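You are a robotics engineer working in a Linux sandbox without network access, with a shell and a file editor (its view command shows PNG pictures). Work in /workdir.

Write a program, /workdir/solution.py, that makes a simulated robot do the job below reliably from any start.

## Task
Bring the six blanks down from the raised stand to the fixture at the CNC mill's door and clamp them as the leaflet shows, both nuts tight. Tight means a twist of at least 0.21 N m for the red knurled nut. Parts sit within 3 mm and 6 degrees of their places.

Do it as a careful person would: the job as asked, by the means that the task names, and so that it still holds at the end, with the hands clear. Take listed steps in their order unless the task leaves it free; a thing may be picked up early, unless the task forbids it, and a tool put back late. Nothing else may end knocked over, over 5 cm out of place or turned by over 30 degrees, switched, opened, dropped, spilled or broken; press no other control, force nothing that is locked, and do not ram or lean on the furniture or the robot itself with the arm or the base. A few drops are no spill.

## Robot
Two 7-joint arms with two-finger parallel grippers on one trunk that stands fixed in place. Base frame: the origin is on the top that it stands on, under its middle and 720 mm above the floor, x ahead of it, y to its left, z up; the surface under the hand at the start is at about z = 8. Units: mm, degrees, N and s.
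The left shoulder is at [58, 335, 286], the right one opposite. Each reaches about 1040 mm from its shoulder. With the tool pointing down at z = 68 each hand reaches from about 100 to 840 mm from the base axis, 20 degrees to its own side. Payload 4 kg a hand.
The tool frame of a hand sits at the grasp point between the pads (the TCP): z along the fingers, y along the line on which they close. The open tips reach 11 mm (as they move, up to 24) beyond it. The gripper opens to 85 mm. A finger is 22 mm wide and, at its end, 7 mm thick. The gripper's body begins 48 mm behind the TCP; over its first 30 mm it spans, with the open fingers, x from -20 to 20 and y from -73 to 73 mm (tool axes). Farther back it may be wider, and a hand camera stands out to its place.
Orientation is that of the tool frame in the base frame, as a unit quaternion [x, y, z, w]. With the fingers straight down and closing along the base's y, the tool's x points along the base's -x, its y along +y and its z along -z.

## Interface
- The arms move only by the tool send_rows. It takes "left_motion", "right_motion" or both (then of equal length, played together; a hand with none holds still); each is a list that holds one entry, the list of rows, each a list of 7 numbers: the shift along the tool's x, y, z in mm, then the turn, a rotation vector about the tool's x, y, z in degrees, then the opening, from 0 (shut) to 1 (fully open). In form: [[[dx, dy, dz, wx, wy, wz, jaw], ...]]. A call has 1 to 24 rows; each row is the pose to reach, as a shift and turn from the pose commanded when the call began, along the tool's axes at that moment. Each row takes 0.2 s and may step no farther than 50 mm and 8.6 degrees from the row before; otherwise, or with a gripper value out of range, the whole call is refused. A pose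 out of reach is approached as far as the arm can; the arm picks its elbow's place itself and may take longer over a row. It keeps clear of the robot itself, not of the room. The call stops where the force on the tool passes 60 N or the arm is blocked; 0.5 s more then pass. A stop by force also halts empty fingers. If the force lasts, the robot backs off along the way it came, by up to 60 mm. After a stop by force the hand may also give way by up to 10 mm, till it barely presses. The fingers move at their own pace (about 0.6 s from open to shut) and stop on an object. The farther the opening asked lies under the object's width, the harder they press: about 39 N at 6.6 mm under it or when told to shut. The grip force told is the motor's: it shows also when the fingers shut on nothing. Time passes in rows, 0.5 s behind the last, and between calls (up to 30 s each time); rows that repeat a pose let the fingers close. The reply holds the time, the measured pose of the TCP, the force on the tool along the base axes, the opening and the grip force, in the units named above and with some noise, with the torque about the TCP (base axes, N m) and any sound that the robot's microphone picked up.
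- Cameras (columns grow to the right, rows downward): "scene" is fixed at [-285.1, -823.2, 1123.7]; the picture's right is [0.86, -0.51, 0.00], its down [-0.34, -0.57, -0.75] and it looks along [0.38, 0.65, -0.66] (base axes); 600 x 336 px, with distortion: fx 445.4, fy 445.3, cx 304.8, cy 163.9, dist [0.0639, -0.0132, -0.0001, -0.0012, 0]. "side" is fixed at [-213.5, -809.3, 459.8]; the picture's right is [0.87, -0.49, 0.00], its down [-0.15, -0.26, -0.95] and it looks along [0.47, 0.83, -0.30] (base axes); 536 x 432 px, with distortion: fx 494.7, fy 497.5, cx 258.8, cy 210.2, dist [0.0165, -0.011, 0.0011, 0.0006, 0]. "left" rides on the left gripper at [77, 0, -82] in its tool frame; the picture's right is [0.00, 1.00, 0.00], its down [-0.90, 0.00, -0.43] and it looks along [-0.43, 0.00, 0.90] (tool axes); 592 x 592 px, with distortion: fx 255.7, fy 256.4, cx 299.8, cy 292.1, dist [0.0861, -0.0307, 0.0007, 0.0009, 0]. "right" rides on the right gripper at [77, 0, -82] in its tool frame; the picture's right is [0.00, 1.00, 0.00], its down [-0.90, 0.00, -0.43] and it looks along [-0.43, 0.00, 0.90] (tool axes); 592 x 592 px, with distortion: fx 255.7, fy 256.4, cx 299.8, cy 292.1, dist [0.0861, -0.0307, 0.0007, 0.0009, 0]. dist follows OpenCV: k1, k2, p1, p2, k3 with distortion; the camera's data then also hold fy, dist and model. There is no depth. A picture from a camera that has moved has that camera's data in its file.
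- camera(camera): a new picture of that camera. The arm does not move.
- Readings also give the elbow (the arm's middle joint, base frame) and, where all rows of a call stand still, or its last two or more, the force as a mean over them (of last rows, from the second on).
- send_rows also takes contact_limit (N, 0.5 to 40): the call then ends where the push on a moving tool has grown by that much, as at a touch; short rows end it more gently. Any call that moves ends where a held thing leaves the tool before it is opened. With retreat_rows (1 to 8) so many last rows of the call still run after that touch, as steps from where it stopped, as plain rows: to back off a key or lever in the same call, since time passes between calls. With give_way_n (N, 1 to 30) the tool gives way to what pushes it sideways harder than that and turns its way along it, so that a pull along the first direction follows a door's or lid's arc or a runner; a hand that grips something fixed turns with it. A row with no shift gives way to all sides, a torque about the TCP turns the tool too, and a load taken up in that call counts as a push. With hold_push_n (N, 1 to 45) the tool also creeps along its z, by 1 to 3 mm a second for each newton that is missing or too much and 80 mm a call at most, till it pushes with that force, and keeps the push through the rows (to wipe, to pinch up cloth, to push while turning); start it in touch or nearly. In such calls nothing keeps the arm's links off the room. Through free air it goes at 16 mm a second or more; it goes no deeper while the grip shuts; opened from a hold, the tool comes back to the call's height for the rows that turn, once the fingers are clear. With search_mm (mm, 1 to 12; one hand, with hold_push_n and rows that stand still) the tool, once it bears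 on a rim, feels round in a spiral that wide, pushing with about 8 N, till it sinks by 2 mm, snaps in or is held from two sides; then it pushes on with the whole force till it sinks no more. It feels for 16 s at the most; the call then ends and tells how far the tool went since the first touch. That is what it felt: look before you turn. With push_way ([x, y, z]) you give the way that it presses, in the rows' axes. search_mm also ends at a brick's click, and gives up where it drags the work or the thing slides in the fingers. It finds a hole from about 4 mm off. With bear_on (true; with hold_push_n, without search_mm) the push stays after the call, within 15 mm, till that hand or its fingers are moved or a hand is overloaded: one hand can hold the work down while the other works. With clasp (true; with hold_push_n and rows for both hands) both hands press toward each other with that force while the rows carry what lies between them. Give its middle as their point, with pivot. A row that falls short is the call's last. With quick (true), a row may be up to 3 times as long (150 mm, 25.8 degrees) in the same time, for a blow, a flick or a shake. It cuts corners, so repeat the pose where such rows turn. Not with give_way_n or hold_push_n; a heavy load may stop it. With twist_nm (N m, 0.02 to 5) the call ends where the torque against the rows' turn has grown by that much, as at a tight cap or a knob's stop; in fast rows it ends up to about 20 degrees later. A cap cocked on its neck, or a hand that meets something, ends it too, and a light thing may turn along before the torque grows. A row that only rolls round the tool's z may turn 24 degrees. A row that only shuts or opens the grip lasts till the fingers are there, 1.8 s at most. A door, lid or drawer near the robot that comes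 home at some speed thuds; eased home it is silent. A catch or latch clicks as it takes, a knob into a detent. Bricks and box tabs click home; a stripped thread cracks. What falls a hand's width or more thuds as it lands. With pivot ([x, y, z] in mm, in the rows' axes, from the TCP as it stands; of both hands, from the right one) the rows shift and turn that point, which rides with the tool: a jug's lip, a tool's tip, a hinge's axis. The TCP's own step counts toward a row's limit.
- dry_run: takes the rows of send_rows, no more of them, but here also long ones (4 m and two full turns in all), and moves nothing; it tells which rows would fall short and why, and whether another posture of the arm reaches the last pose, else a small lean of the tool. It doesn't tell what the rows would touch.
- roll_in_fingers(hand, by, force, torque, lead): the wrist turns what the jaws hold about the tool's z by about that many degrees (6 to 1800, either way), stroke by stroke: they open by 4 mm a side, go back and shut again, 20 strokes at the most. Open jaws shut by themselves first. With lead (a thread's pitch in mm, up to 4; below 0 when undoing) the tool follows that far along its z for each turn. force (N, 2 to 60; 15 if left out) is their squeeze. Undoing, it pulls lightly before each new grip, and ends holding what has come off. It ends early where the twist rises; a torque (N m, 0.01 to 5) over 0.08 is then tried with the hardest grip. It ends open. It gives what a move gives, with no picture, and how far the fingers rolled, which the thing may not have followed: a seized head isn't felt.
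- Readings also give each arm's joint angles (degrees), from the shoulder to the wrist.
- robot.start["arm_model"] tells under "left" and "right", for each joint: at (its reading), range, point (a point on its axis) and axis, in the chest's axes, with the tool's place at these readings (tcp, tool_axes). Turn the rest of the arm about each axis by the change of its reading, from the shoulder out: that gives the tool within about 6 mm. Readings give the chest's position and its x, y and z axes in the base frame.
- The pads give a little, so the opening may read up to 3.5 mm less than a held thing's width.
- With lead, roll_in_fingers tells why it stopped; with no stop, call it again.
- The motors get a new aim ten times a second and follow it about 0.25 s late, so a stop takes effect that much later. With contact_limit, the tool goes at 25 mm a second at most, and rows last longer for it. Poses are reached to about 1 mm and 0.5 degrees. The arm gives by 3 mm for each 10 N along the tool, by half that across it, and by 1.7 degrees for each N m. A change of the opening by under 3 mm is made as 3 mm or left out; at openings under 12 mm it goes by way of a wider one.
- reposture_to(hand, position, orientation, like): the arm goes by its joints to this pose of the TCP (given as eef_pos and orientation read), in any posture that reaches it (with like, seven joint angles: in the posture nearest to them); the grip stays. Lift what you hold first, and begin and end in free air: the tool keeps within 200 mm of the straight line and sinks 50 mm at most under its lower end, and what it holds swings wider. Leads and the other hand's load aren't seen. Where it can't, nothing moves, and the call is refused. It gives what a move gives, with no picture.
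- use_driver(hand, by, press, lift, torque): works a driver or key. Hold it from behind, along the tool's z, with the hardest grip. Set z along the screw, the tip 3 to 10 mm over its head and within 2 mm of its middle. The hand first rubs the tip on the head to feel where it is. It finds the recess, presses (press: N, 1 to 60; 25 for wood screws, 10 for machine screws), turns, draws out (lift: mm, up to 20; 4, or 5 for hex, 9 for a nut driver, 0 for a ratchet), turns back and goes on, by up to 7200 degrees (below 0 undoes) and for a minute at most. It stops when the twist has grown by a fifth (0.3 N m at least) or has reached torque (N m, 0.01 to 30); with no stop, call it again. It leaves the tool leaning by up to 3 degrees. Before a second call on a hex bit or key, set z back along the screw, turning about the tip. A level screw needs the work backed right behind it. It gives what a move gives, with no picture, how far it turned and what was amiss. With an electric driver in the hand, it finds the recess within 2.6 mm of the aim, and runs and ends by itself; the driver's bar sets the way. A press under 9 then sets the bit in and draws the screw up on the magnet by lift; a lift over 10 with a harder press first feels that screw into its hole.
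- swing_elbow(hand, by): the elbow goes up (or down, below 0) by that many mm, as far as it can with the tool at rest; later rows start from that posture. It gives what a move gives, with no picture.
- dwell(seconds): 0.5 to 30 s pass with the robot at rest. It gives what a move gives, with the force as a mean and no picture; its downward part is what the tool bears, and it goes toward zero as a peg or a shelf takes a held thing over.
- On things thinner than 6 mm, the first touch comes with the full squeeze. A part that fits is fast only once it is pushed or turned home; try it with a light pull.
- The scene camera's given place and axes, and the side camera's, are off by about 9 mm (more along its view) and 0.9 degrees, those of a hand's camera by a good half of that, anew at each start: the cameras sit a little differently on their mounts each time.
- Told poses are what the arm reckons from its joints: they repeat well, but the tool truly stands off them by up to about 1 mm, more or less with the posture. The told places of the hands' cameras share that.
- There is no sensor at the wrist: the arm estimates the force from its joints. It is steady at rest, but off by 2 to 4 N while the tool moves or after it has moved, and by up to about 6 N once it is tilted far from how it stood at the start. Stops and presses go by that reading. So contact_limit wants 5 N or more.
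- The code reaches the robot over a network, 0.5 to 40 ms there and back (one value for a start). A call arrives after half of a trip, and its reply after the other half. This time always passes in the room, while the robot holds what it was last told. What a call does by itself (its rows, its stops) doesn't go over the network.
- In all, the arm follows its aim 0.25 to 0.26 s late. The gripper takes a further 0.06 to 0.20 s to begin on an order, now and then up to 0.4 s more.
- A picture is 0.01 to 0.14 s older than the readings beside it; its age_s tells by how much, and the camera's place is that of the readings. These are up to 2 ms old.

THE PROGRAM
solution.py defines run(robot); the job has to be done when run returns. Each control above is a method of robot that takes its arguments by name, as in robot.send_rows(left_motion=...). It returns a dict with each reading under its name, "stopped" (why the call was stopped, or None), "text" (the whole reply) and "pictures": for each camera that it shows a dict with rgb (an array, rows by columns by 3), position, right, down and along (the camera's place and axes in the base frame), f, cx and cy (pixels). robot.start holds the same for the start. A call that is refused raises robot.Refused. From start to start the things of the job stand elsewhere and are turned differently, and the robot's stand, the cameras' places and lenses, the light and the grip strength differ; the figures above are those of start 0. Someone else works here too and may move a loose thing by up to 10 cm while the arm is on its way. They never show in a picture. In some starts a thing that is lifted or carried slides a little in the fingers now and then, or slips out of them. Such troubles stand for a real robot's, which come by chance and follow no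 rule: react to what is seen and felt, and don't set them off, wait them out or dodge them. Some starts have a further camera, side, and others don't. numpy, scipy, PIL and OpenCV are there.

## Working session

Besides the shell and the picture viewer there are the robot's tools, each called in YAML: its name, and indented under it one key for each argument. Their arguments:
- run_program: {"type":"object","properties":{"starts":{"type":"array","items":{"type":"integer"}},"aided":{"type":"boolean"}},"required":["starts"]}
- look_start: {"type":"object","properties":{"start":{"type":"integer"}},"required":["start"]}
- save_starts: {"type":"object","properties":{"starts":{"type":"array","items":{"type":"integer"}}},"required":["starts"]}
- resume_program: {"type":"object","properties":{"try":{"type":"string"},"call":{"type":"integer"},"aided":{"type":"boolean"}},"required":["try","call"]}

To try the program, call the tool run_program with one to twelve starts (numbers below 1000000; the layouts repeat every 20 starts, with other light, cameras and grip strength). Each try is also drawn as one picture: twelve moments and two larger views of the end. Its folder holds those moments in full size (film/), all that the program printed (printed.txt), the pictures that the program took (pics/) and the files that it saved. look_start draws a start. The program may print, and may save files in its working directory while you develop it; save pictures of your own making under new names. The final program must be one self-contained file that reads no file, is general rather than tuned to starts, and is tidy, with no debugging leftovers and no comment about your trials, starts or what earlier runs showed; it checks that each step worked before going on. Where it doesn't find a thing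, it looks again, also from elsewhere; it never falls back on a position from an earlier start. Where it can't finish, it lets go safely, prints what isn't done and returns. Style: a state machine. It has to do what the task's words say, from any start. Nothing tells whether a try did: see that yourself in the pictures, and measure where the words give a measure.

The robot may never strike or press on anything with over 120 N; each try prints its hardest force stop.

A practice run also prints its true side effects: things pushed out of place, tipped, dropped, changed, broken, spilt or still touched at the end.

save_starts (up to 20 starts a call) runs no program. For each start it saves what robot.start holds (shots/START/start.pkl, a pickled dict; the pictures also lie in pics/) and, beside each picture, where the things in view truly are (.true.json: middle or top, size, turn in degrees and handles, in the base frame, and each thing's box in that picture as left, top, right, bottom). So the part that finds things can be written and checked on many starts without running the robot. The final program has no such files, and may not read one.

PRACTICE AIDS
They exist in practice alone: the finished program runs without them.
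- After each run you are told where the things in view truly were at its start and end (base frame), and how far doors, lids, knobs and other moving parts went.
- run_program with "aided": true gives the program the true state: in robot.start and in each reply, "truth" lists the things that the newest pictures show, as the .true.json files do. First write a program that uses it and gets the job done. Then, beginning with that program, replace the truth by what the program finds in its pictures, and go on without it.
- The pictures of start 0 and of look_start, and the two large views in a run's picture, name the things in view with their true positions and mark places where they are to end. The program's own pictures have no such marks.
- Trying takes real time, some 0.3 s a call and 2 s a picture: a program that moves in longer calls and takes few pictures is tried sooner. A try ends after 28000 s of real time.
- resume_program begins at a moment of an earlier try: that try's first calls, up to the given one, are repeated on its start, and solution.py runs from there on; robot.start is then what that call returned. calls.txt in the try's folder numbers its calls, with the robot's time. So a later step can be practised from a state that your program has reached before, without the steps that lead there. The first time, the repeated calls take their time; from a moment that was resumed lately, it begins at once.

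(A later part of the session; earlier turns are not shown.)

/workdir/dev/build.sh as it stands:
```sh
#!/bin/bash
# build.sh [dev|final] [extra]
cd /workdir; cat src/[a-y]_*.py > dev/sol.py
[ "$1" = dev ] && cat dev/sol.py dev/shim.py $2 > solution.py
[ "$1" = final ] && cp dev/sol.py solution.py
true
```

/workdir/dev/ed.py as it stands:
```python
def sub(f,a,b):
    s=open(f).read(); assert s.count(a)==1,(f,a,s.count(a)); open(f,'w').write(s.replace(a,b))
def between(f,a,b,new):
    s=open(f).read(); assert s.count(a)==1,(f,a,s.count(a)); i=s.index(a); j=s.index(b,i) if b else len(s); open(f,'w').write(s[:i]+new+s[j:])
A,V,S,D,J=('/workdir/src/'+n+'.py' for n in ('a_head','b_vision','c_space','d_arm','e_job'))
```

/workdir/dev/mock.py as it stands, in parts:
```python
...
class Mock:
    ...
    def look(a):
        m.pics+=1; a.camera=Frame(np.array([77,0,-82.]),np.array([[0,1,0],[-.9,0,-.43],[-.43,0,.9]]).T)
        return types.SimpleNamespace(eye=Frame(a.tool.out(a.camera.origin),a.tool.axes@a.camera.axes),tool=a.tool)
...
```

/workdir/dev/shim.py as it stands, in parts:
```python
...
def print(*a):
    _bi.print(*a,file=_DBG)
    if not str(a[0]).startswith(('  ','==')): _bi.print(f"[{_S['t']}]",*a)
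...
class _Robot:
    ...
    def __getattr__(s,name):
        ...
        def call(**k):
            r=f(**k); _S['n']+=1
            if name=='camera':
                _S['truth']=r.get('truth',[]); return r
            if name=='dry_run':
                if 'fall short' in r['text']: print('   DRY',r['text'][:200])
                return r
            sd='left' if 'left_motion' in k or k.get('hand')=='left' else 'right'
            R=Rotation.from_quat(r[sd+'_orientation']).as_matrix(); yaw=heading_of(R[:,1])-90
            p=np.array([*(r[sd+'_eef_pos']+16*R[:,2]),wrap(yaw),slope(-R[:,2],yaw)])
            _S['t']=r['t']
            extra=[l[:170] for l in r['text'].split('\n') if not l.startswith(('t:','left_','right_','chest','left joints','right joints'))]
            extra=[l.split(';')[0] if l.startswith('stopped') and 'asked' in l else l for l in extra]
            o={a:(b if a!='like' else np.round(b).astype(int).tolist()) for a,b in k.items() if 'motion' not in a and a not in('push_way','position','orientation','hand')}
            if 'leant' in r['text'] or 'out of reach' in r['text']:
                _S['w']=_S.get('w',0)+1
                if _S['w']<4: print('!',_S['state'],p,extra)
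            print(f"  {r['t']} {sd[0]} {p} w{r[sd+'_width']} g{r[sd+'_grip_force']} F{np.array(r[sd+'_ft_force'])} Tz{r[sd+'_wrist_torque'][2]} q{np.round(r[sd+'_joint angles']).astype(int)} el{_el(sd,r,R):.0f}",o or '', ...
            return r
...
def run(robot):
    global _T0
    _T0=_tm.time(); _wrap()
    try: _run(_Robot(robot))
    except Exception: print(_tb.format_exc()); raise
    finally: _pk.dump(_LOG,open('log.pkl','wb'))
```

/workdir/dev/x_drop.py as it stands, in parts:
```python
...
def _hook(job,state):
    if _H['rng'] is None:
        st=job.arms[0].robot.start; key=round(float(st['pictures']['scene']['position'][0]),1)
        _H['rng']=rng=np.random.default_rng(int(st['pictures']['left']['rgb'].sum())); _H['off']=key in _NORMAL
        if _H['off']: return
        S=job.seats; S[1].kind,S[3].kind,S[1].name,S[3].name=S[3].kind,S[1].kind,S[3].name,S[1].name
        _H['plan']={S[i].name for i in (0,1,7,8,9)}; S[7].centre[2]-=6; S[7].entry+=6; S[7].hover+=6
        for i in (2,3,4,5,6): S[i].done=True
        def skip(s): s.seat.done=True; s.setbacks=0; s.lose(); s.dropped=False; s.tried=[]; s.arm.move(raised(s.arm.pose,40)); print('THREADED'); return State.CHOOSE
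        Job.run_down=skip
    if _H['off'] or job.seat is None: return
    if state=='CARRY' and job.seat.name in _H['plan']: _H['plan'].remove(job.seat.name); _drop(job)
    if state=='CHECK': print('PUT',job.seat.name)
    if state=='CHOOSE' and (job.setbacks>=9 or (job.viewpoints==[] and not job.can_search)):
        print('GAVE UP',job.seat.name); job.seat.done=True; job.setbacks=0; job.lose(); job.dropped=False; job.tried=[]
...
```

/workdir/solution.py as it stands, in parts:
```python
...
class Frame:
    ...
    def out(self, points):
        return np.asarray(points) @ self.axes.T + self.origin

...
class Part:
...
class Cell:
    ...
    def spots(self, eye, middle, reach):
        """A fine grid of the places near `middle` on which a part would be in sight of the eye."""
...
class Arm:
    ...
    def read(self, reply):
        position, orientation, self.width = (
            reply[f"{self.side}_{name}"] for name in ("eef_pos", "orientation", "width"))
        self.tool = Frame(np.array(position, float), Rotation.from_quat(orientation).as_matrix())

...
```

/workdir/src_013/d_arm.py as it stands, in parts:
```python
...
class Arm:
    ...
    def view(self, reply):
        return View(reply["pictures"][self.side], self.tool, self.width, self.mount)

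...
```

run_program:
  starts: [43,51,24,25,26,28,32,33]
  aided: true

```text
start 43: the program crashed; ended at 0 s after 1 calls; force stops 0; side effects: none; picture: runs/015_start43/film.png
truly, at the start (base frame, mm): steel flange blank middle [204.0, 693.0, 111.0], turned -90.0 degrees; steel flange blank middle [204.0, 557.0, 111.0], turned -90.0 degrees; steel flange blank middle [276.0, 625.0, 111.0], turned -90.0 degrees; brass flange blank middle [204.0, 625.0, 111.0], turned -90.0 degrees; brass flange blank middle [276.0, 693.0, 111.0], turned -90.0 degrees; brass flange blank middle [276.0, 557.0, 111.0], turned -90.0 degrees; bell clamp middle [262.0, 184.0, 20.0], turned 23.0 degrees; bell clamp middle [151.0, 14.0, 20.0], turned -156.0 degrees; red knurled nut middle [79.0, 165.0, 10.0], turned 52.0 degrees; red knurled nut middle [153.0, 104.0, 10.0], turned -88.0 degrees; bench mill door middle [408.0, 648.0, 229.0], slid to 305.0 (shut 0.0, open 305.0); leaflet middle [461.0, -185.0, 133.0], turned -102.0 degrees
truly, at the end (base frame, mm): steel flange blank middle [204.0, 693.0, 111.0], turned -90.0 degrees; steel flange blank middle [204.0, 557.0, 111.0], turned -90.0 degrees; steel flange blank middle [276.0, 625.0, 111.0], turned -90.0 degrees; brass flange blank middle [204.0, 625.0, 111.0], turned -90.0 degrees; brass flange blank middle [276.0, 693.0, 111.0], turned -90.0 degrees; brass flange blank middle [276.0, 557.0, 111.0], turned -90.0 degrees; bell clamp middle [262.0, 184.0, 20.0], turned 23.0 degrees; bell clamp middle [151.0, 14.0, 20.0], turned -156.0 degrees; red knurled nut middle [79.0, 165.0, 10.0], turned 52.0 degrees; red knurled nut middle [153.0, 104.0, 10.0], turned -88.0 degrees; bench mill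 door middle [408.0, 648.0, 229.0], slid to 305.0 (shut 0.0, open 305.0); leaflet middle [461.0, -185.0, 133.0], turned -102.0 degrees
truly, parts that move: bench mill door slides from 0 (shut) to 305 (open) mm: 305 at the start, 305 to 305 on the way, 305 at the end
[0] Traceback (most recent call last):
  File "solution.py", line 1689, in run
    try: _run(_Robot(robot))
         ~~~~^^^^^^^^^^^^^^^
  File "solution.py", line 1603, in run
    Job(robot).run()
    ~~~~~~~~~~~~~~^^
  File "solution.py", line 1125, in run
    state = getattr(self, state.name.lower())()
  File "solution.py", line 1683, in w
    return f(self)
  File "solution.py", line 1350, in locate
    rough = spot_fixture(arm.look())
                         ~~~~~~~~^^
  File "solution.py", line 1654, in look2
    r=a.robot.camera(camera=a.side); v=a.view(r)
                                       ^^^^^^
AttributeError: 'Arm' object has no attribute 'view'

Traceback (most recent call last):
  File "solution.py", line 1689, in run
    try: _run(_Robot(robot))
         ~~~~^^^^^^^^^^^^^^^
  File "solution.py", line 1603, in run
    Job(robot).run()
    ~~~~~~~~~~~~~~^^
  File "solution.py", line 1125, in run
    state = getattr(self, state.name.lower())()
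  File "solution.py", line 1683, in w
    return f(self)
  File "solution.py", line 1350, in locate
    rough = spot_fixture(arm.look())
                         ~~~~~~~~^^
  File "solution.py", line 1654, in look2
    r=a.robot.camera(camera=a.side); v=a.view(r)
                                       ^^^^^^
AttributeError: 'Arm' object has no attribute 'view'

start 51: the program crashed; ended at 0 s after 1 calls; force stops 0; side effects: none; picture: runs/015_start51/film.png
truly, at the start (base frame, mm): steel flange blank middle [204.0, 593.0, 111.0], turned -90.0 degrees; steel flange blank middle [204.0, 457.0, 111.0], turned -90.0 degrees; steel flange blank middle [276.0, 525.0, 111.0], turned -90.0 degrees; brass flange blank middle [204.0, 525.0, 111.0], turned -90.0 degrees; brass flange blank middle [276.0, 593.0, 111.0], turned -90.0 degrees; brass flange blank middle [276.0, 457.0, 111.0], turned -90.0 degrees; bell clamp middle [184.0, 32.0, 20.0], turned -137.0 degrees; bell clamp middle [156.0, -83.0, 20.0], turned 177.0 degrees; red knurled nut middle [25.0, 163.0, 10.0], turned 94.0 degrees; red knurled nut middle [214.0, -115.0, 10.0], turned -5.0 degrees; bench mill door middle [408.0, 548.0, 229.0], slid to 305.0 (shut 0.0, open 305.0)
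truly, at the end (base frame, mm): steel flange blank middle [204.0, 593.0, 111.0], turned -90.0 degrees; steel flange blank middle [204.0, 457.0, 111.0], turned -90.0 degrees; steel flange blank middle [276.0, 525.0, 111.0], turned -90.0 degrees; brass flange blank middle [204.0, 525.0, 111.0], turned -90.0 degrees; brass flange blank middle [276.0, 593.0, 111.0], turned -90.0 degrees; brass flange blank middle [276.0, 457.0, 111.0], turned -90.0 degrees; bell clamp middle [184.0, 32.0, 20.0], turned -137.0 degrees; bell clamp middle [156.0, -83.0, 20.0], turned 177.0 degrees; red knurled nut middle [25.0, 163.0, 10.0], turned 94.0 degrees; red knurled nut middle [214.0, -115.0, 10.0], turned -5.0 degrees; bench mill door middle [408.0, 548.0, 229.0], slid to 305.0 (shut 0.0, open 305.0)
truly, parts that move: bench mill door slides from 0 (shut) to 305 (open) mm: 305 at the start, 305 to 305 on the way, 305 at the end
[0] Traceback (most recent call last):
  File "solution.py", line 1689, in run
    try: _run(_Robot(robot))
         ~~~~^^^^^^^^^^^^^^^
  File "solution.py", line 1603, in run
    Job(robot).run()
    ~~~~~~~~~~~~~~^^
  File "solution.py", line 1125, in run
    state = getattr(self, state.name.lower())()
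  File "solution.py", line 1683, in w
    return f(self)
  File "solution.py", line 1350, in locate
    rough = spot_fixture(arm.look())
                         ~~~~~~~~^^
  File "solution.py", line 1654, in look2
    r=a.robot.camera(camera=a.side); v=a.view(r)
                                       ^^^^^^
AttributeError: 'Arm' object has no attribute 'view'

Traceback (most recent call last):
  File "solution.py", line 1689, in run
    try: _run(_Robot(robot))
         ~~~~^^^^^^^^^^^^^^^
  File "solution.py", line 1603, in run
    Job(robot).run()
    ~~~~~~~~~~~~~~^^
  File "solution.py", line 1125, in run
    state = getattr(self, state.name.lower())()
  File "solution.py", line 1683, in w
    return f(self)
  File "solution.py", line 1350, in locate
    rough = spot_fixture(arm.look())
                         ~~~~~~~~^^
  File "solution.py", line 1654, in look2
    r=a.robot.camera(camera=a.side); v=a.view(r)
                                       ^^^^^^
AttributeError: 'Arm' object has no attribute 'view'

start 24: the program crashed; ended at 0 s after 1 calls; force stops 0; side effects: none; picture: runs/015_start24/film.png
truly, at the start (base frame, mm): steel flange blank middle [204.0, 593.0, 111.0], turned -90.0 degrees; steel flange blank middle [204.0, 457.0, 111.0], turned -90.0 degrees; steel flange blank middle [276.0, 525.0, 111.0], turned -90.0 degrees; brass flange blank middle [204.0, 525.0, 111.0], turned -90.0 degrees; brass flange blank middle [276.0, 593.0, 111.0], turned -90.0 degrees; brass flange blank middle [276.0, 457.0, 111.0], turned -90.0 degrees; bell clamp middle [220.0, 62.0, 20.0], turned 114.0 degrees; bell clamp middle [165.0, -106.0, 20.0], turned 70.0 degrees; red knurled nut middle [156.0, 39.0, 10.0], turned 18.0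 degrees; red knurled nut middle [167.0, -20.0, 10.0], turned -109.0 degrees; bench mill door middle [409.0, 548.0, 229.0], slid to 305.0 (shut 0.0, open 305.0)
truly, at the end (base frame, mm): steel flange blank middle [204.0, 593.0, 111.0], turned -90.0 degrees; steel flange blank middle [204.0, 457.0, 111.0], turned -90.0 degrees; steel flange blank middle [276.0, 525.0, 111.0], turned -90.0 degrees; brass flange blank middle [204.0, 525.0, 111.0], turned -90.0 degrees; brass flange blank middle [276.0, 593.0, 111.0], turned -90.0 degrees; brass flange blank middle [276.0, 457.0, 111.0], turned -90.0 degrees; bell clamp middle [220.0, 62.0, 20.0], turned 114.0 degrees; bell clamp middle [165.0, -106.0, 20.0], turned 70.0 degrees; red knurled nut middle [156.0, 39.0, 10.0], turned 18.0 degrees; red knurled nut middle [167.0, -20.0, 10.0], turned -109.0 degrees; bench mill door middle [409.0, 548.0, 229.0], slid to 305.0 (shut 0.0, open 305.0)
truly, parts that move: bench mill door slides from 0 (shut) to 305 (open) mm: 305 at the start, 305 to 305 on the way, 305 at the end
[0] Traceback (most recent call last):
  File "solution.py", line 1689, in run
    try: _run(_Robot(robot))
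         ~~~~^^^^^^^^^^^^^^^
  File "solution.py", line 1603, in run
    Job(robot).run()
    ~~~~~~~~~~~~~~^^
  File "solution.py", line 1125, in run
    state = getattr(self, state.name.lower())()
  File "solution.py", line 1683, in w
    return f(self)
  File "solution.py", line 1350, in locate
    rough = spot_fixture(arm.look())
                         ~~~~~~~~^^
  File "solution.py", line 1654, in look2
    r=a.robot.camera(camera=a.side); v=a.view(r)
                                       ^^^^^^
AttributeError: 'Arm' object has no attribute 'view'

Traceback (most recent call last):
  File "solution.py", line 1689, in run
    try: _run(_Robot(robot))
         ~~~~^^^^^^^^^^^^^^^
  File "solution.py", line 1603, in run
    Job(robot).run()
    ~~~~~~~~~~~~~~^^
  File "solution.py", line 1125, in run
    state = getattr(self, state.name.lower())()
  File "solution.py", line 1683, in w
    return f(self)
  File "solution.py", line 1350, in locate
    rough = spot_fixture(arm.look())
                         ~~~~~~~~^^
  File "solution.py", line 1654, in look2
    r=a.robot.camera(camera=a.side); v=a.view(r)
                                       ^^^^^^
AttributeError: 'Arm' object has no attribute 'view'

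start 25: the program crashed; ended at 0 s after 1 calls; force stops 0; side effects: none; picture: runs/015_start25/film.png
truly, at the start (base frame, mm): steel flange blank middle [204.0, 643.0, 111.0], turned -90.0 degrees; steel flange blank middle [204.0, 507.0, 111.0], turned -90.0 degrees; steel flange blank middle [276.0, 575.0, 111.0], turned -90.0 degrees; brass flange blank middle [204.0, 575.0, 111.0], turned -90.0 degrees; brass flange blank middle [276.0, 643.0, 111.0], turned -90.0 degrees; brass flange blank middle [276.0, 507.0, 111.0], turned -90.0 degrees; bell clamp middle [361.0, 107.0, 20.0], turned 173.0 degrees; bell clamp middle [200.0, -41.0, 20.0], turned 174.0 degrees; red knurled nut middle [247.0, 79.0, 10.0], turned 114.0 degrees; red knurled nut middle [140.0, 92.0, 10.0], turned 52.0 degrees; bench mill door middle [408.0, 598.0, 229.0], slid to 305.0 (shut 0.0, open 305.0)
truly, at the end (base frame, mm): steel flange blank middle [204.0, 643.0, 111.0], turned -90.0 degrees; steel flange blank middle [204.0, 507.0, 111.0], turned -90.0 degrees; steel flange blank middle [276.0, 575.0, 111.0], turned -90.0 degrees; brass flange blank middle [204.0, 575.0, 111.0], turned -90.0 degrees; brass flange blank middle [276.0, 643.0, 111.0], turned -90.0 degrees; brass flange blank middle [276.0, 507.0, 111.0], turned -90.0 degrees; bell clamp middle [361.0, 107.0, 20.0], turned 173.0 degrees; bell clamp middle [200.0, -41.0, 20.0], turned 174.0 degrees; red knurled nut middle [247.0, 79.0, 10.0], turned 114.0 degrees; red knurled nut middle [140.0, 92.0, 10.0], turned 52.0 degrees; bench mill door middle [408.0, 598.0, 229.0], slid to 305.0 (shut 0.0, open 305.0)
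truly, parts that move: bench mill door slides from 0 (shut) to 305 (open) mm: 305 at the start, 305 to 305 on the way, 305 at the end
[0] Traceback (most recent call last):
  File "solution.py", line 1689, in run
    try: _run(_Robot(robot))
         ~~~~^^^^^^^^^^^^^^^
  File "solution.py", line 1603, in run
    Job(robot).run()
    ~~~~~~~~~~~~~~^^
  File "solution.py", line 1125, in run
    state = getattr(self, state.name.lower())()
  File "solution.py", line 1683, in w
    return f(self)
  File "solution.py", line 1350, in locate
    rough = spot_fixture(arm.look())
                         ~~~~~~~~^^
  File "solution.py", line 1654, in look2
    r=a.robot.camera(camera=a.side); v=a.view(r)
                                       ^^^^^^
AttributeError: 'Arm' object has no attribute 'view'

Traceback (most recent call last):
  File "solution.py", line 1689, in run
    try: _run(_Robot(robot))
         ~~~~^^^^^^^^^^^^^^^
  File "solution.py", line 1603, in run
    Job(robot).run()
    ~~~~~~~~~~~~~~^^
  File "solution.py", line 1125, in run
    state = getattr(self, state.name.lower())()
  File "solution.py", line 1683, in w
    return f(self)
  File "solution.py", line 1350, in locate
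    rough = spot_fixture(arm.look())
                         ~~~~~~~~^^
  File "solution.py", line 1654, in look2
    r=a.robot.camera(camera=a.side); v=a.view(r)
                                       ^^^^^^
AttributeError: 'Arm' object has no attribute 'view'

start 26: the program crashed; ended at 0 s after 1 calls; force stops 0; side effects: none; picture: runs/015_start26/film.png
truly, at the start (base frame, mm): steel flange blank middle [204.0, 693.0, 111.0], turned -90.0 degrees; steel flange blank middle [204.0, 557.0, 111.0], turned -90.0 degrees; steel flange blank middle [276.0, 625.0, 111.0], turned -90.0 degrees; brass flange blank middle [204.0, 625.0, 111.0], turned -90.0 degrees; brass flange blank middle [276.0, 693.0, 111.0], turned -90.0 degrees; brass flange blank middle [276.0, 557.0, 111.0], turned -90.0 degrees; bell clamp middle [378.0, 181.0, 20.0], turned -88.0 degrees; bell clamp middle [227.0, 93.0, 20.0], turned 44.0 degrees; red knurled nut middle [16.0, 236.0, 10.0], turned 8.0 degrees; red knurled nut middle [82.0, 147.0, 10.0], turned 171.0 degrees; leaflet middle [483.0, -185.0, 133.0], turned -103.0 degrees; bench mill door middle [408.0, 648.0, 229.0], slid to 305.0 (shut 0.0, open 305.0)
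truly, at the end (base frame, mm): steel flange blank middle [204.0, 693.0, 111.0], turned -90.0 degrees; steel flange blank middle [204.0, 557.0, 111.0], turned -90.0 degrees; steel flange blank middle [276.0, 625.0, 111.0], turned -90.0 degrees; brass flange blank middle [204.0, 625.0, 111.0], turned -90.0 degrees; brass flange blank middle [276.0, 693.0, 111.0], turned -90.0 degrees; brass flange blank middle [276.0, 557.0, 111.0], turned -90.0 degrees; bell clamp middle [378.0, 181.0, 20.0], turned -88.0 degrees; bell clamp middle [227.0, 93.0, 20.0], turned 44.0 degrees; red knurled nut middle [16.0, 236.0, 10.0], turned 8.0 degrees; red knurled nut middle [82.0, 147.0, 10.0], turned 171.0 degrees; leaflet middle [483.0, -185.0, 133.0], turned -103.0 degrees; bench mill door middle [408.0, 648.0, 229.0], slid to 305.0 (shut 0.0, open 305.0)
truly, parts that move: bench mill door slides from 0 (shut) to 305 (open) mm: 305 at the start, 305 to 305 on the way, 305 at the end
[0] Traceback (most recent call last):
  File "solution.py", line 1689, in run
    try: _run(_Robot(robot))
         ~~~~^^^^^^^^^^^^^^^
  File "solution.py", line 1603, in run
    Job(robot).run()
    ~~~~~~~~~~~~~~^^
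  File "solution.py", line 1125, in run
    state = getattr(self, state.name.lower())()
  File "solution.py", line 1683, in w
    return f(self)
  File "solution.py", line 1350, in locate
    rough = spot_fixture(arm.look())
                         ~~~~~~~~^^
  File "solution.py", line 1654, in look2
    r=a.robot.camera(camera=a.side); v=a.view(r)
                                       ^^^^^^
AttributeError: 'Arm' object has no attribute 'view'

Traceback (most recent call last):
  File "solution.py", line 1689, in run
    try: _run(_Robot(robot))
         ~~~~^^^^^^^^^^^^^^^
  File "solution.py", line 1603, in run
    Job(robot).run()
    ~~~~~~~~~~~~~~^^
  File "solution.py", line 1125, in run
    state = getattr(self, state.name.lower())()
  File "solution.py", line 1683, in w
    return f(self)
  File "solution.py", line 1350, in locate
    rough = spot_fixture(arm.look())
                         ~~~~~~~~^^
  File "solution.py", line 1654, in look2
    r=a.robot.camera(camera=a.side); v=a.view(r)
                                       ^^^^^^
AttributeError: 'Arm' object has no attribute 'view'

start 28: the program crashed; ended at 0 s after 1 calls; force stops 0; side effects: none; picture: runs/015_start28/film.png
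truly, at the start (base frame, mm): steel flange blank middle [204.0, 693.0, 111.0], turned -90.0 degrees; steel flange blank middle [204.0, 557.0, 111.0], turned -90.0 degrees; steel flange blank middle [276.0, 625.0, 111.0], turned -90.0 degrees; brass flange blank middle [204.0, 625.0, 111.0], turned -90.0 degrees; brass flange blank middle [276.0, 693.0, 111.0], turned -90.0 degrees; brass flange blank middle [276.0, 557.0, 111.0], turned -90.0 degrees; bell clamp middle [379.0, 162.0, 20.0], turned -30.0 degrees; bell clamp middle [282.0, 66.0, 20.0], turned -50.0 degrees; red knurled nut middle [271.0, 173.0, 10.0], turned -48.0 degrees; red knurled nut middle [185.0, 115.0, 10.0], turned 135.0 degrees; bench mill door middle [408.0, 648.0, 229.0], slid to 305.0 (shut 0.0, open 305.0); leaflet middle [468.0, -189.0, 133.0], turned -102.0 degrees
truly, at the end (base frame, mm): steel flange blank middle [204.0, 693.0, 111.0], turned -90.0 degrees; steel flange blank middle [204.0, 557.0, 111.0], turned -90.0 degrees; steel flange blank middle [276.0, 625.0, 111.0], turned -90.0 degrees; brass flange blank middle [204.0, 625.0, 111.0], turned -90.0 degrees; brass flange blank middle [276.0, 693.0, 111.0], turned -90.0 degrees; brass flange blank middle [276.0, 557.0, 111.0], turned -90.0 degrees; bell clamp middle [379.0, 162.0, 20.0], turned -30.0 degrees; bell clamp middle [282.0, 66.0, 20.0], turned -50.0 degrees; red knurled nut middle [271.0, 173.0, 10.0], turned -48.0 degrees; red knurled nut middle [185.0, 115.0, 10.0], turned 135.0 degrees; bench mill door middle [408.0, 648.0, 229.0], slid to 305.0 (shut 0.0, open 305.0); leaflet middle [468.0, -189.0, 133.0], turned -102.0 degrees
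truly, parts that move: bench mill door slides from 0 (shut) to 305 (open) mm: 305 at the start, 305 to 305 on the way, 305 at the end
[0] Traceback (most recent call last):
  File "solution.py", line 1689, in run
    try: _run(_Robot(robot))
         ~~~~^^^^^^^^^^^^^^^
  File "solution.py", line 1603, in run
    Job(robot).run()
    ~~~~~~~~~~~~~~^^
  File "solution.py", line 1125, in run
    state = getattr(self, state.name.lower())()
  File "solution.py", line 1683, in w
    return f(self)
  File "solution.py", line 1350, in locate
    rough = spot_fixture(arm.look())
                         ~~~~~~~~^^
  File "solution.py", line 1654, in look2
    r=a.robot.camera(camera=a.side); v=a.view(r)
                                       ^^^^^^
AttributeError: 'Arm' object has no attribute 'view'

Traceback (most recent call last):
  File "solution.py", line 1689, in run
    try: _run(_Robot(robot))
         ~~~~^^^^^^^^^^^^^^^
  File "solution.py", line 1603, in run
    Job(robot).run()
    ~~~~~~~~~~~~~~^^
  File "solution.py", line 1125, in run
    state = getattr(self, state.name.lower())()
  File "solution.py", line 1683, in w
    return f(self)
  File "solution.py", line 1350, in locate
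    rough = spot_fixture(arm.look())
                         ~~~~~~~~^^
  File "solution.py", line 1654, in look2
    r=a.robot.camera(camera=a.side); v=a.view(r)
                                       ^^^^^^
AttributeError: 'Arm' object has no attribute 'view'

start 32: the program crashed; ended at 0 s after 1 calls; force stops 0; side effects: none; picture: runs/015_start32/film.png
truly, at the start (base frame, mm): steel flange blank middle [204.0, 593.0, 111.0], turned -90.0 degrees; steel flange blank middle [204.0, 457.0, 111.0], turned -90.0 degrees; steel flange blank middle [276.0, 525.0, 111.0], turned -90.0 degrees; brass flange blank middle [204.0, 525.0, 111.0], turned -90.0 degrees; brass flange blank middle [276.0, 593.0, 111.0], turned -90.0 degrees; brass flange blank middle [276.0, 457.0, 111.0], turned -90.0 degrees; bell clamp middle [131.0, 85.0, 20.0], turned 87.0 degrees; bell clamp middle [287.0, -134.0, 20.0], turned -155.0 degrees; red knurled nut middle [190.0, 27.0, 10.0], turned 77.0 degrees; red knurled nut middle [189.0, -45.0, 10.0], turned 9.0 degrees; bench mill door middle [409.0, 548.0, 229.0], slid to 305.0 (shut 0.0, open 305.0)
truly, at the end (base frame, mm): steel flange blank middle [204.0, 593.0, 111.0], turned -90.0 degrees; steel flange blank middle [204.0, 457.0, 111.0], turned -90.0 degrees; steel flange blank middle [276.0, 525.0, 111.0], turned -90.0 degrees; brass flange blank middle [204.0, 525.0, 111.0], turned -90.0 degrees; brass flange blank middle [276.0, 593.0, 111.0], turned -90.0 degrees; brass flange blank middle [276.0, 457.0, 111.0], turned -90.0 degrees; bell clamp middle [131.0, 85.0, 20.0], turned 87.0 degrees; bell clamp middle [287.0, -134.0, 20.0], turned -155.0 degrees; red knurled nut middle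 [190.0, 27.0, 10.0], turned 77.0 degrees; red knurled nut middle [189.0, -45.0, 10.0], turned 9.0 degrees; bench mill door middle [409.0, 548.0, 229.0], slid to 305.0 (shut 0.0, open 305.0)
truly, parts that move: bench mill door slides from 0 (shut) to 305 (open) mm: 305 at the start, 305 to 305 on the way, 305 at the end
[0] Traceback (most recent call last):
  File "solution.py", line 1689, in run
    try: _run(_Robot(robot))
         ~~~~^^^^^^^^^^^^^^^
  File "solution.py", line 1603, in run
    Job(robot).run()
    ~~~~~~~~~~~~~~^^
  File "solution.py", line 1125, in run
    state = getattr(self, state.name.lower())()
  File "solution.py", line 1683, in w
    return f(self)
  File "solution.py", line 1350, in locate
    rough = spot_fixture(arm.look())
                         ~~~~~~~~^^
  File "solution.py", line 1654, in look2
    r=a.robot.camera(camera=a.side); v=a.view(r)
                                       ^^^^^^
AttributeError: 'Arm' object has no attribute 'view'

Traceback (most recent call last):
  File "solution.py", line 1689, in run
    try: _run(_Robot(robot))
         ~~~~^^^^^^^^^^^^^^^
  File "solution.py", line 1603, in run
    Job(robot).run()
    ~~~~~~~~~~~~~~^^
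  File "solution.py", line 1125, in run
    state = getattr(self, state.name.lower())()
  File "solution.py", line 1683, in w
    return f(self)
  File "solution.py", line 1350, in locate
    rough = spot_fixture(arm.look())
                         ~~~~~~~~^^
  File "solution.py", line 1654, in look2
    r=a.robot.camera(camera=a.side); v=a.view(r)
                                       ^^^^^^
AttributeError: 'Arm' object has no attribute 'view'

start 33: the program crashed; ended at 0 s after 1 calls; force stops 0; side effects: none; picture: runs/015_start33/film.png
truly, at the start (base frame, mm): steel flange blank middle [204.0, 693.0, 111.0], turned -90.0 degrees; steel flange blank middle [204.0, 557.0, 111.0], turned -90.0 degrees; steel flange blank middle [276.0, 625.0, 111.0], turned -90.0 degrees; brass flange blank middle [204.0, 625.0, 111.0], turned -90.0 degrees; brass flange blank middle [276.0, 693.0, 111.0], turned -90.0 degrees; brass flange blank middle [276.0, 557.0, 111.0], turned -90.0 degrees; bell clamp middle [331.0, 143.0, 20.0], turned -179.0 degrees; bell clamp middle [163.0, 17.0, 20.0], turned 106.0 degrees; red knurled nut middle [216.0, 162.0, 10.0], turned 6.0 degrees; red knurled nut middle [71.0, 193.0, 10.0], turned -172.0 degrees; bench mill door middle [408.0, 648.0, 229.0], slid to 305.0 (shut 0.0, open 305.0); leaflet middle [520.0, -177.0, 133.0], turned -101.0 degrees
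truly, at the end (base frame, mm): steel flange blank middle [204.0, 693.0, 111.0], turned -90.0 degrees; steel flange blank middle [204.0, 557.0, 111.0], turned -90.0 degrees; steel flange blank middle [276.0, 625.0, 111.0], turned -90.0 degrees; brass flange blank middle [204.0, 625.0, 111.0], turned -90.0 degrees; brass flange blank middle [276.0, 693.0, 111.0], turned -90.0 degrees; brass flange blank middle [276.0, 557.0, 111.0], turned -90.0 degrees; bell clamp middle [331.0, 143.0, 20.0], turned -179.0 degrees; bell clamp middle [163.0, 17.0, 20.0], turned 106.0 degrees; red knurled nut middle [216.0, 162.0, 10.0], turned 6.0 degrees; red knurled nut middle [71.0, 193.0, 10.0], turned -172.0 degrees; bench mill door middle [408.0, 648.0, 229.0], slid to 305.0 (shut 0.0, open 305.0); leaflet middle [520.0, -177.0, 133.0], turned -101.0 degrees
truly, parts that move: bench mill door slides from 0 (shut) to 305 (open) mm: 305 at the start, 305 to 305 on the way, 305 at the end
[0] Traceback (most recent call last):
  File "solution.py", line 1689, in run
    try: _run(_Robot(robot))
         ~~~~^^^^^^^^^^^^^^^
  File "solution.py", line 1603, in run
    Job(robot).run()
    ~~~~~~~~~~~~~~^^
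  File "solution.py", line 1125, in run
    state = getattr(self, state.name.lower())()
  File "solution.py", line 1683, in w
    return f(self)
  File "solution.py", line 1350, in locate
    rough = spot_fixture(arm.look())
                         ~~~~~~~~^^
  File "solution.py", line 1654, in look2
    r=a.robot.camera(camera=a.side); v=a.view(r)
                                       ^^^^^^
AttributeError: 'Arm' object has no attribute 'view'

Traceback (most recent call last):
  File "solution.py", line 1689, in run
    try: _run(_Robot(robot))
         ~~~~^^^^^^^^^^^^^^^
  File "solution.py", line 1603, in run
    Job(robot).run()
    ~~~~~~~~~~~~~~^^
  File "solution.py", line 1125, in run
    state = getattr(self, state.name.lower())()
  File "solution.py", line 1683, in w
    return f(self)
  File "solution.py", line 1350, in locate
    rough = spot_fixture(arm.look())
                         ~~~~~~~~^^
  File "solution.py", line 1654, in look2
    r=a.robot.camera(camera=a.side); v=a.view(r)
                                       ^^^^^^
AttributeError: 'Arm' object has no attribute 'view'
```

```bash
cd /workdir/dev && python3 - <<'E'
from ed import *
H='/workdir/dev/shim.py'
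sub(H,"        r=a.robot.camera(camera=a.side); v=a.view(r)\n","        v=look(a); r=_S['r']\n")
sub(H,"_S['truth']=r.get('truth',[]); return r","_S['truth']=r.get('truth',[]); _S['r']=r; return r")
sub(H,"    except Exception: print(_tb.format_exc()); raise\n","    except Exception as e: print('  '+_tb.format_exc()); raise SystemExit(repr(e))\n")
E
bash build.sh dev dev/x_drop.py && cat > smoke.py <<'E'
# runs ../solution.py (with shim) on the mock robot, with blank pictures and mocked perception
import mock, t6, os, sys, numpy as np, pickle
src=open('/workdir/solution.py').read(); os.chdir('/tmp')
import types; M=types.ModuleType('S'); sys.modules['S']=M; exec(compile(src,'S','exec'),M.__dict__)
st=int(sys.argv[1]); os.chdir('/workdir/dev'); m=mock.Mock(st); os.chdir('/tmp')
rep=m.reply
def reply(stop=None):
    r=rep(stop); r['t']=round(m.t,1)
    for k in ('left','right'): r.update({k+'_grip_force':0,k+'_wrist_torque':[0,0,0],k+'_joint angles':np.zeros(7),k+'_elbow':np.zeros(3)})
    return r
m.reply=reply
def camera(camera):
    p=dict(m.start['pictures'][camera]); T=m.tool[camera]; A=T.axes@np.array([[0,1,0],[-.9,0,-.43],[-.43,0,.9]]).T
    p.update(position=T.out([77,0,-82]),right=A[:,0],down=A[:,1],along=A[:,2]); return {'pictures':{camera:p}}
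m.camera=camera
K={k.name:k for k in (M.STEEL,M.BRASS,M.CLAMP,M.NUT)}
cp=lambda p,q:M.Part(K[p.kind.name],p.centre.copy(),p.axis.copy(),q)
M.spot_fixture=lambda v:np.array([*m.cell.fixture.origin,0]); M.calibrate_camera=lambda v:(np.zeros(6),m.cell.fixture); M.spot_stand=lambda *a:m.cell.surfaces[-1]
M.find_parts=lambda v,spots,seats,dr:[cp(p,1) for p in m.parts if (p.is_upright or K[p.kind.name] is dr) and len(spots) and np.linalg.norm(spots[:,:2]-p.centre[:2],axis=1).min()<5]
M.find_held=lambda v,l:l; M.is_there=lambda v,e:True; M.fit=lambda v,p,s:M.Part(p.kind,p.centre,p.axis,.7)
M.find_pose=lambda v,kind,near:next((cp(p,.6) for p in m.parts if p.kind.name==kind.name and np.linalg.norm(p.middle-near)<28),None)
M.run(m)
E
timeout 500 python3 smoke.py 4 2>&1 | tail -20 | cut -c1-200
```

```text
[67.0] DROP steel blank 1 [204. 457. 179. 270.  16.]
[67.0] CARRY: test slip
[82.9] PUT steel blank 1
[105.8] DROP brass blank 1 [276. 457. 170. 260.  11.]
[105.8] CARRY: test slip
[122.2] PUT brass blank 1
[141.4] DROP bell clamp over the brass blanks [220.  62.  75. 310. -30.]
[141.4] CARRY: test slip
[185.9] PUT bell clamp over the brass blanks
[214.8] DROP knurled nut over the steel blanks [156.  39.  55. 320. -30.]
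[214.8] CARRY: test slip
[305.4] THREADED
[329.5] DROP knurled nut over the brass blanks [273. -10.  52. 300. -35.]
[329.5] CARRY: test slip
[425.8] THREADED
[429.5] The fixture is loaded and both nuts are tight.
```

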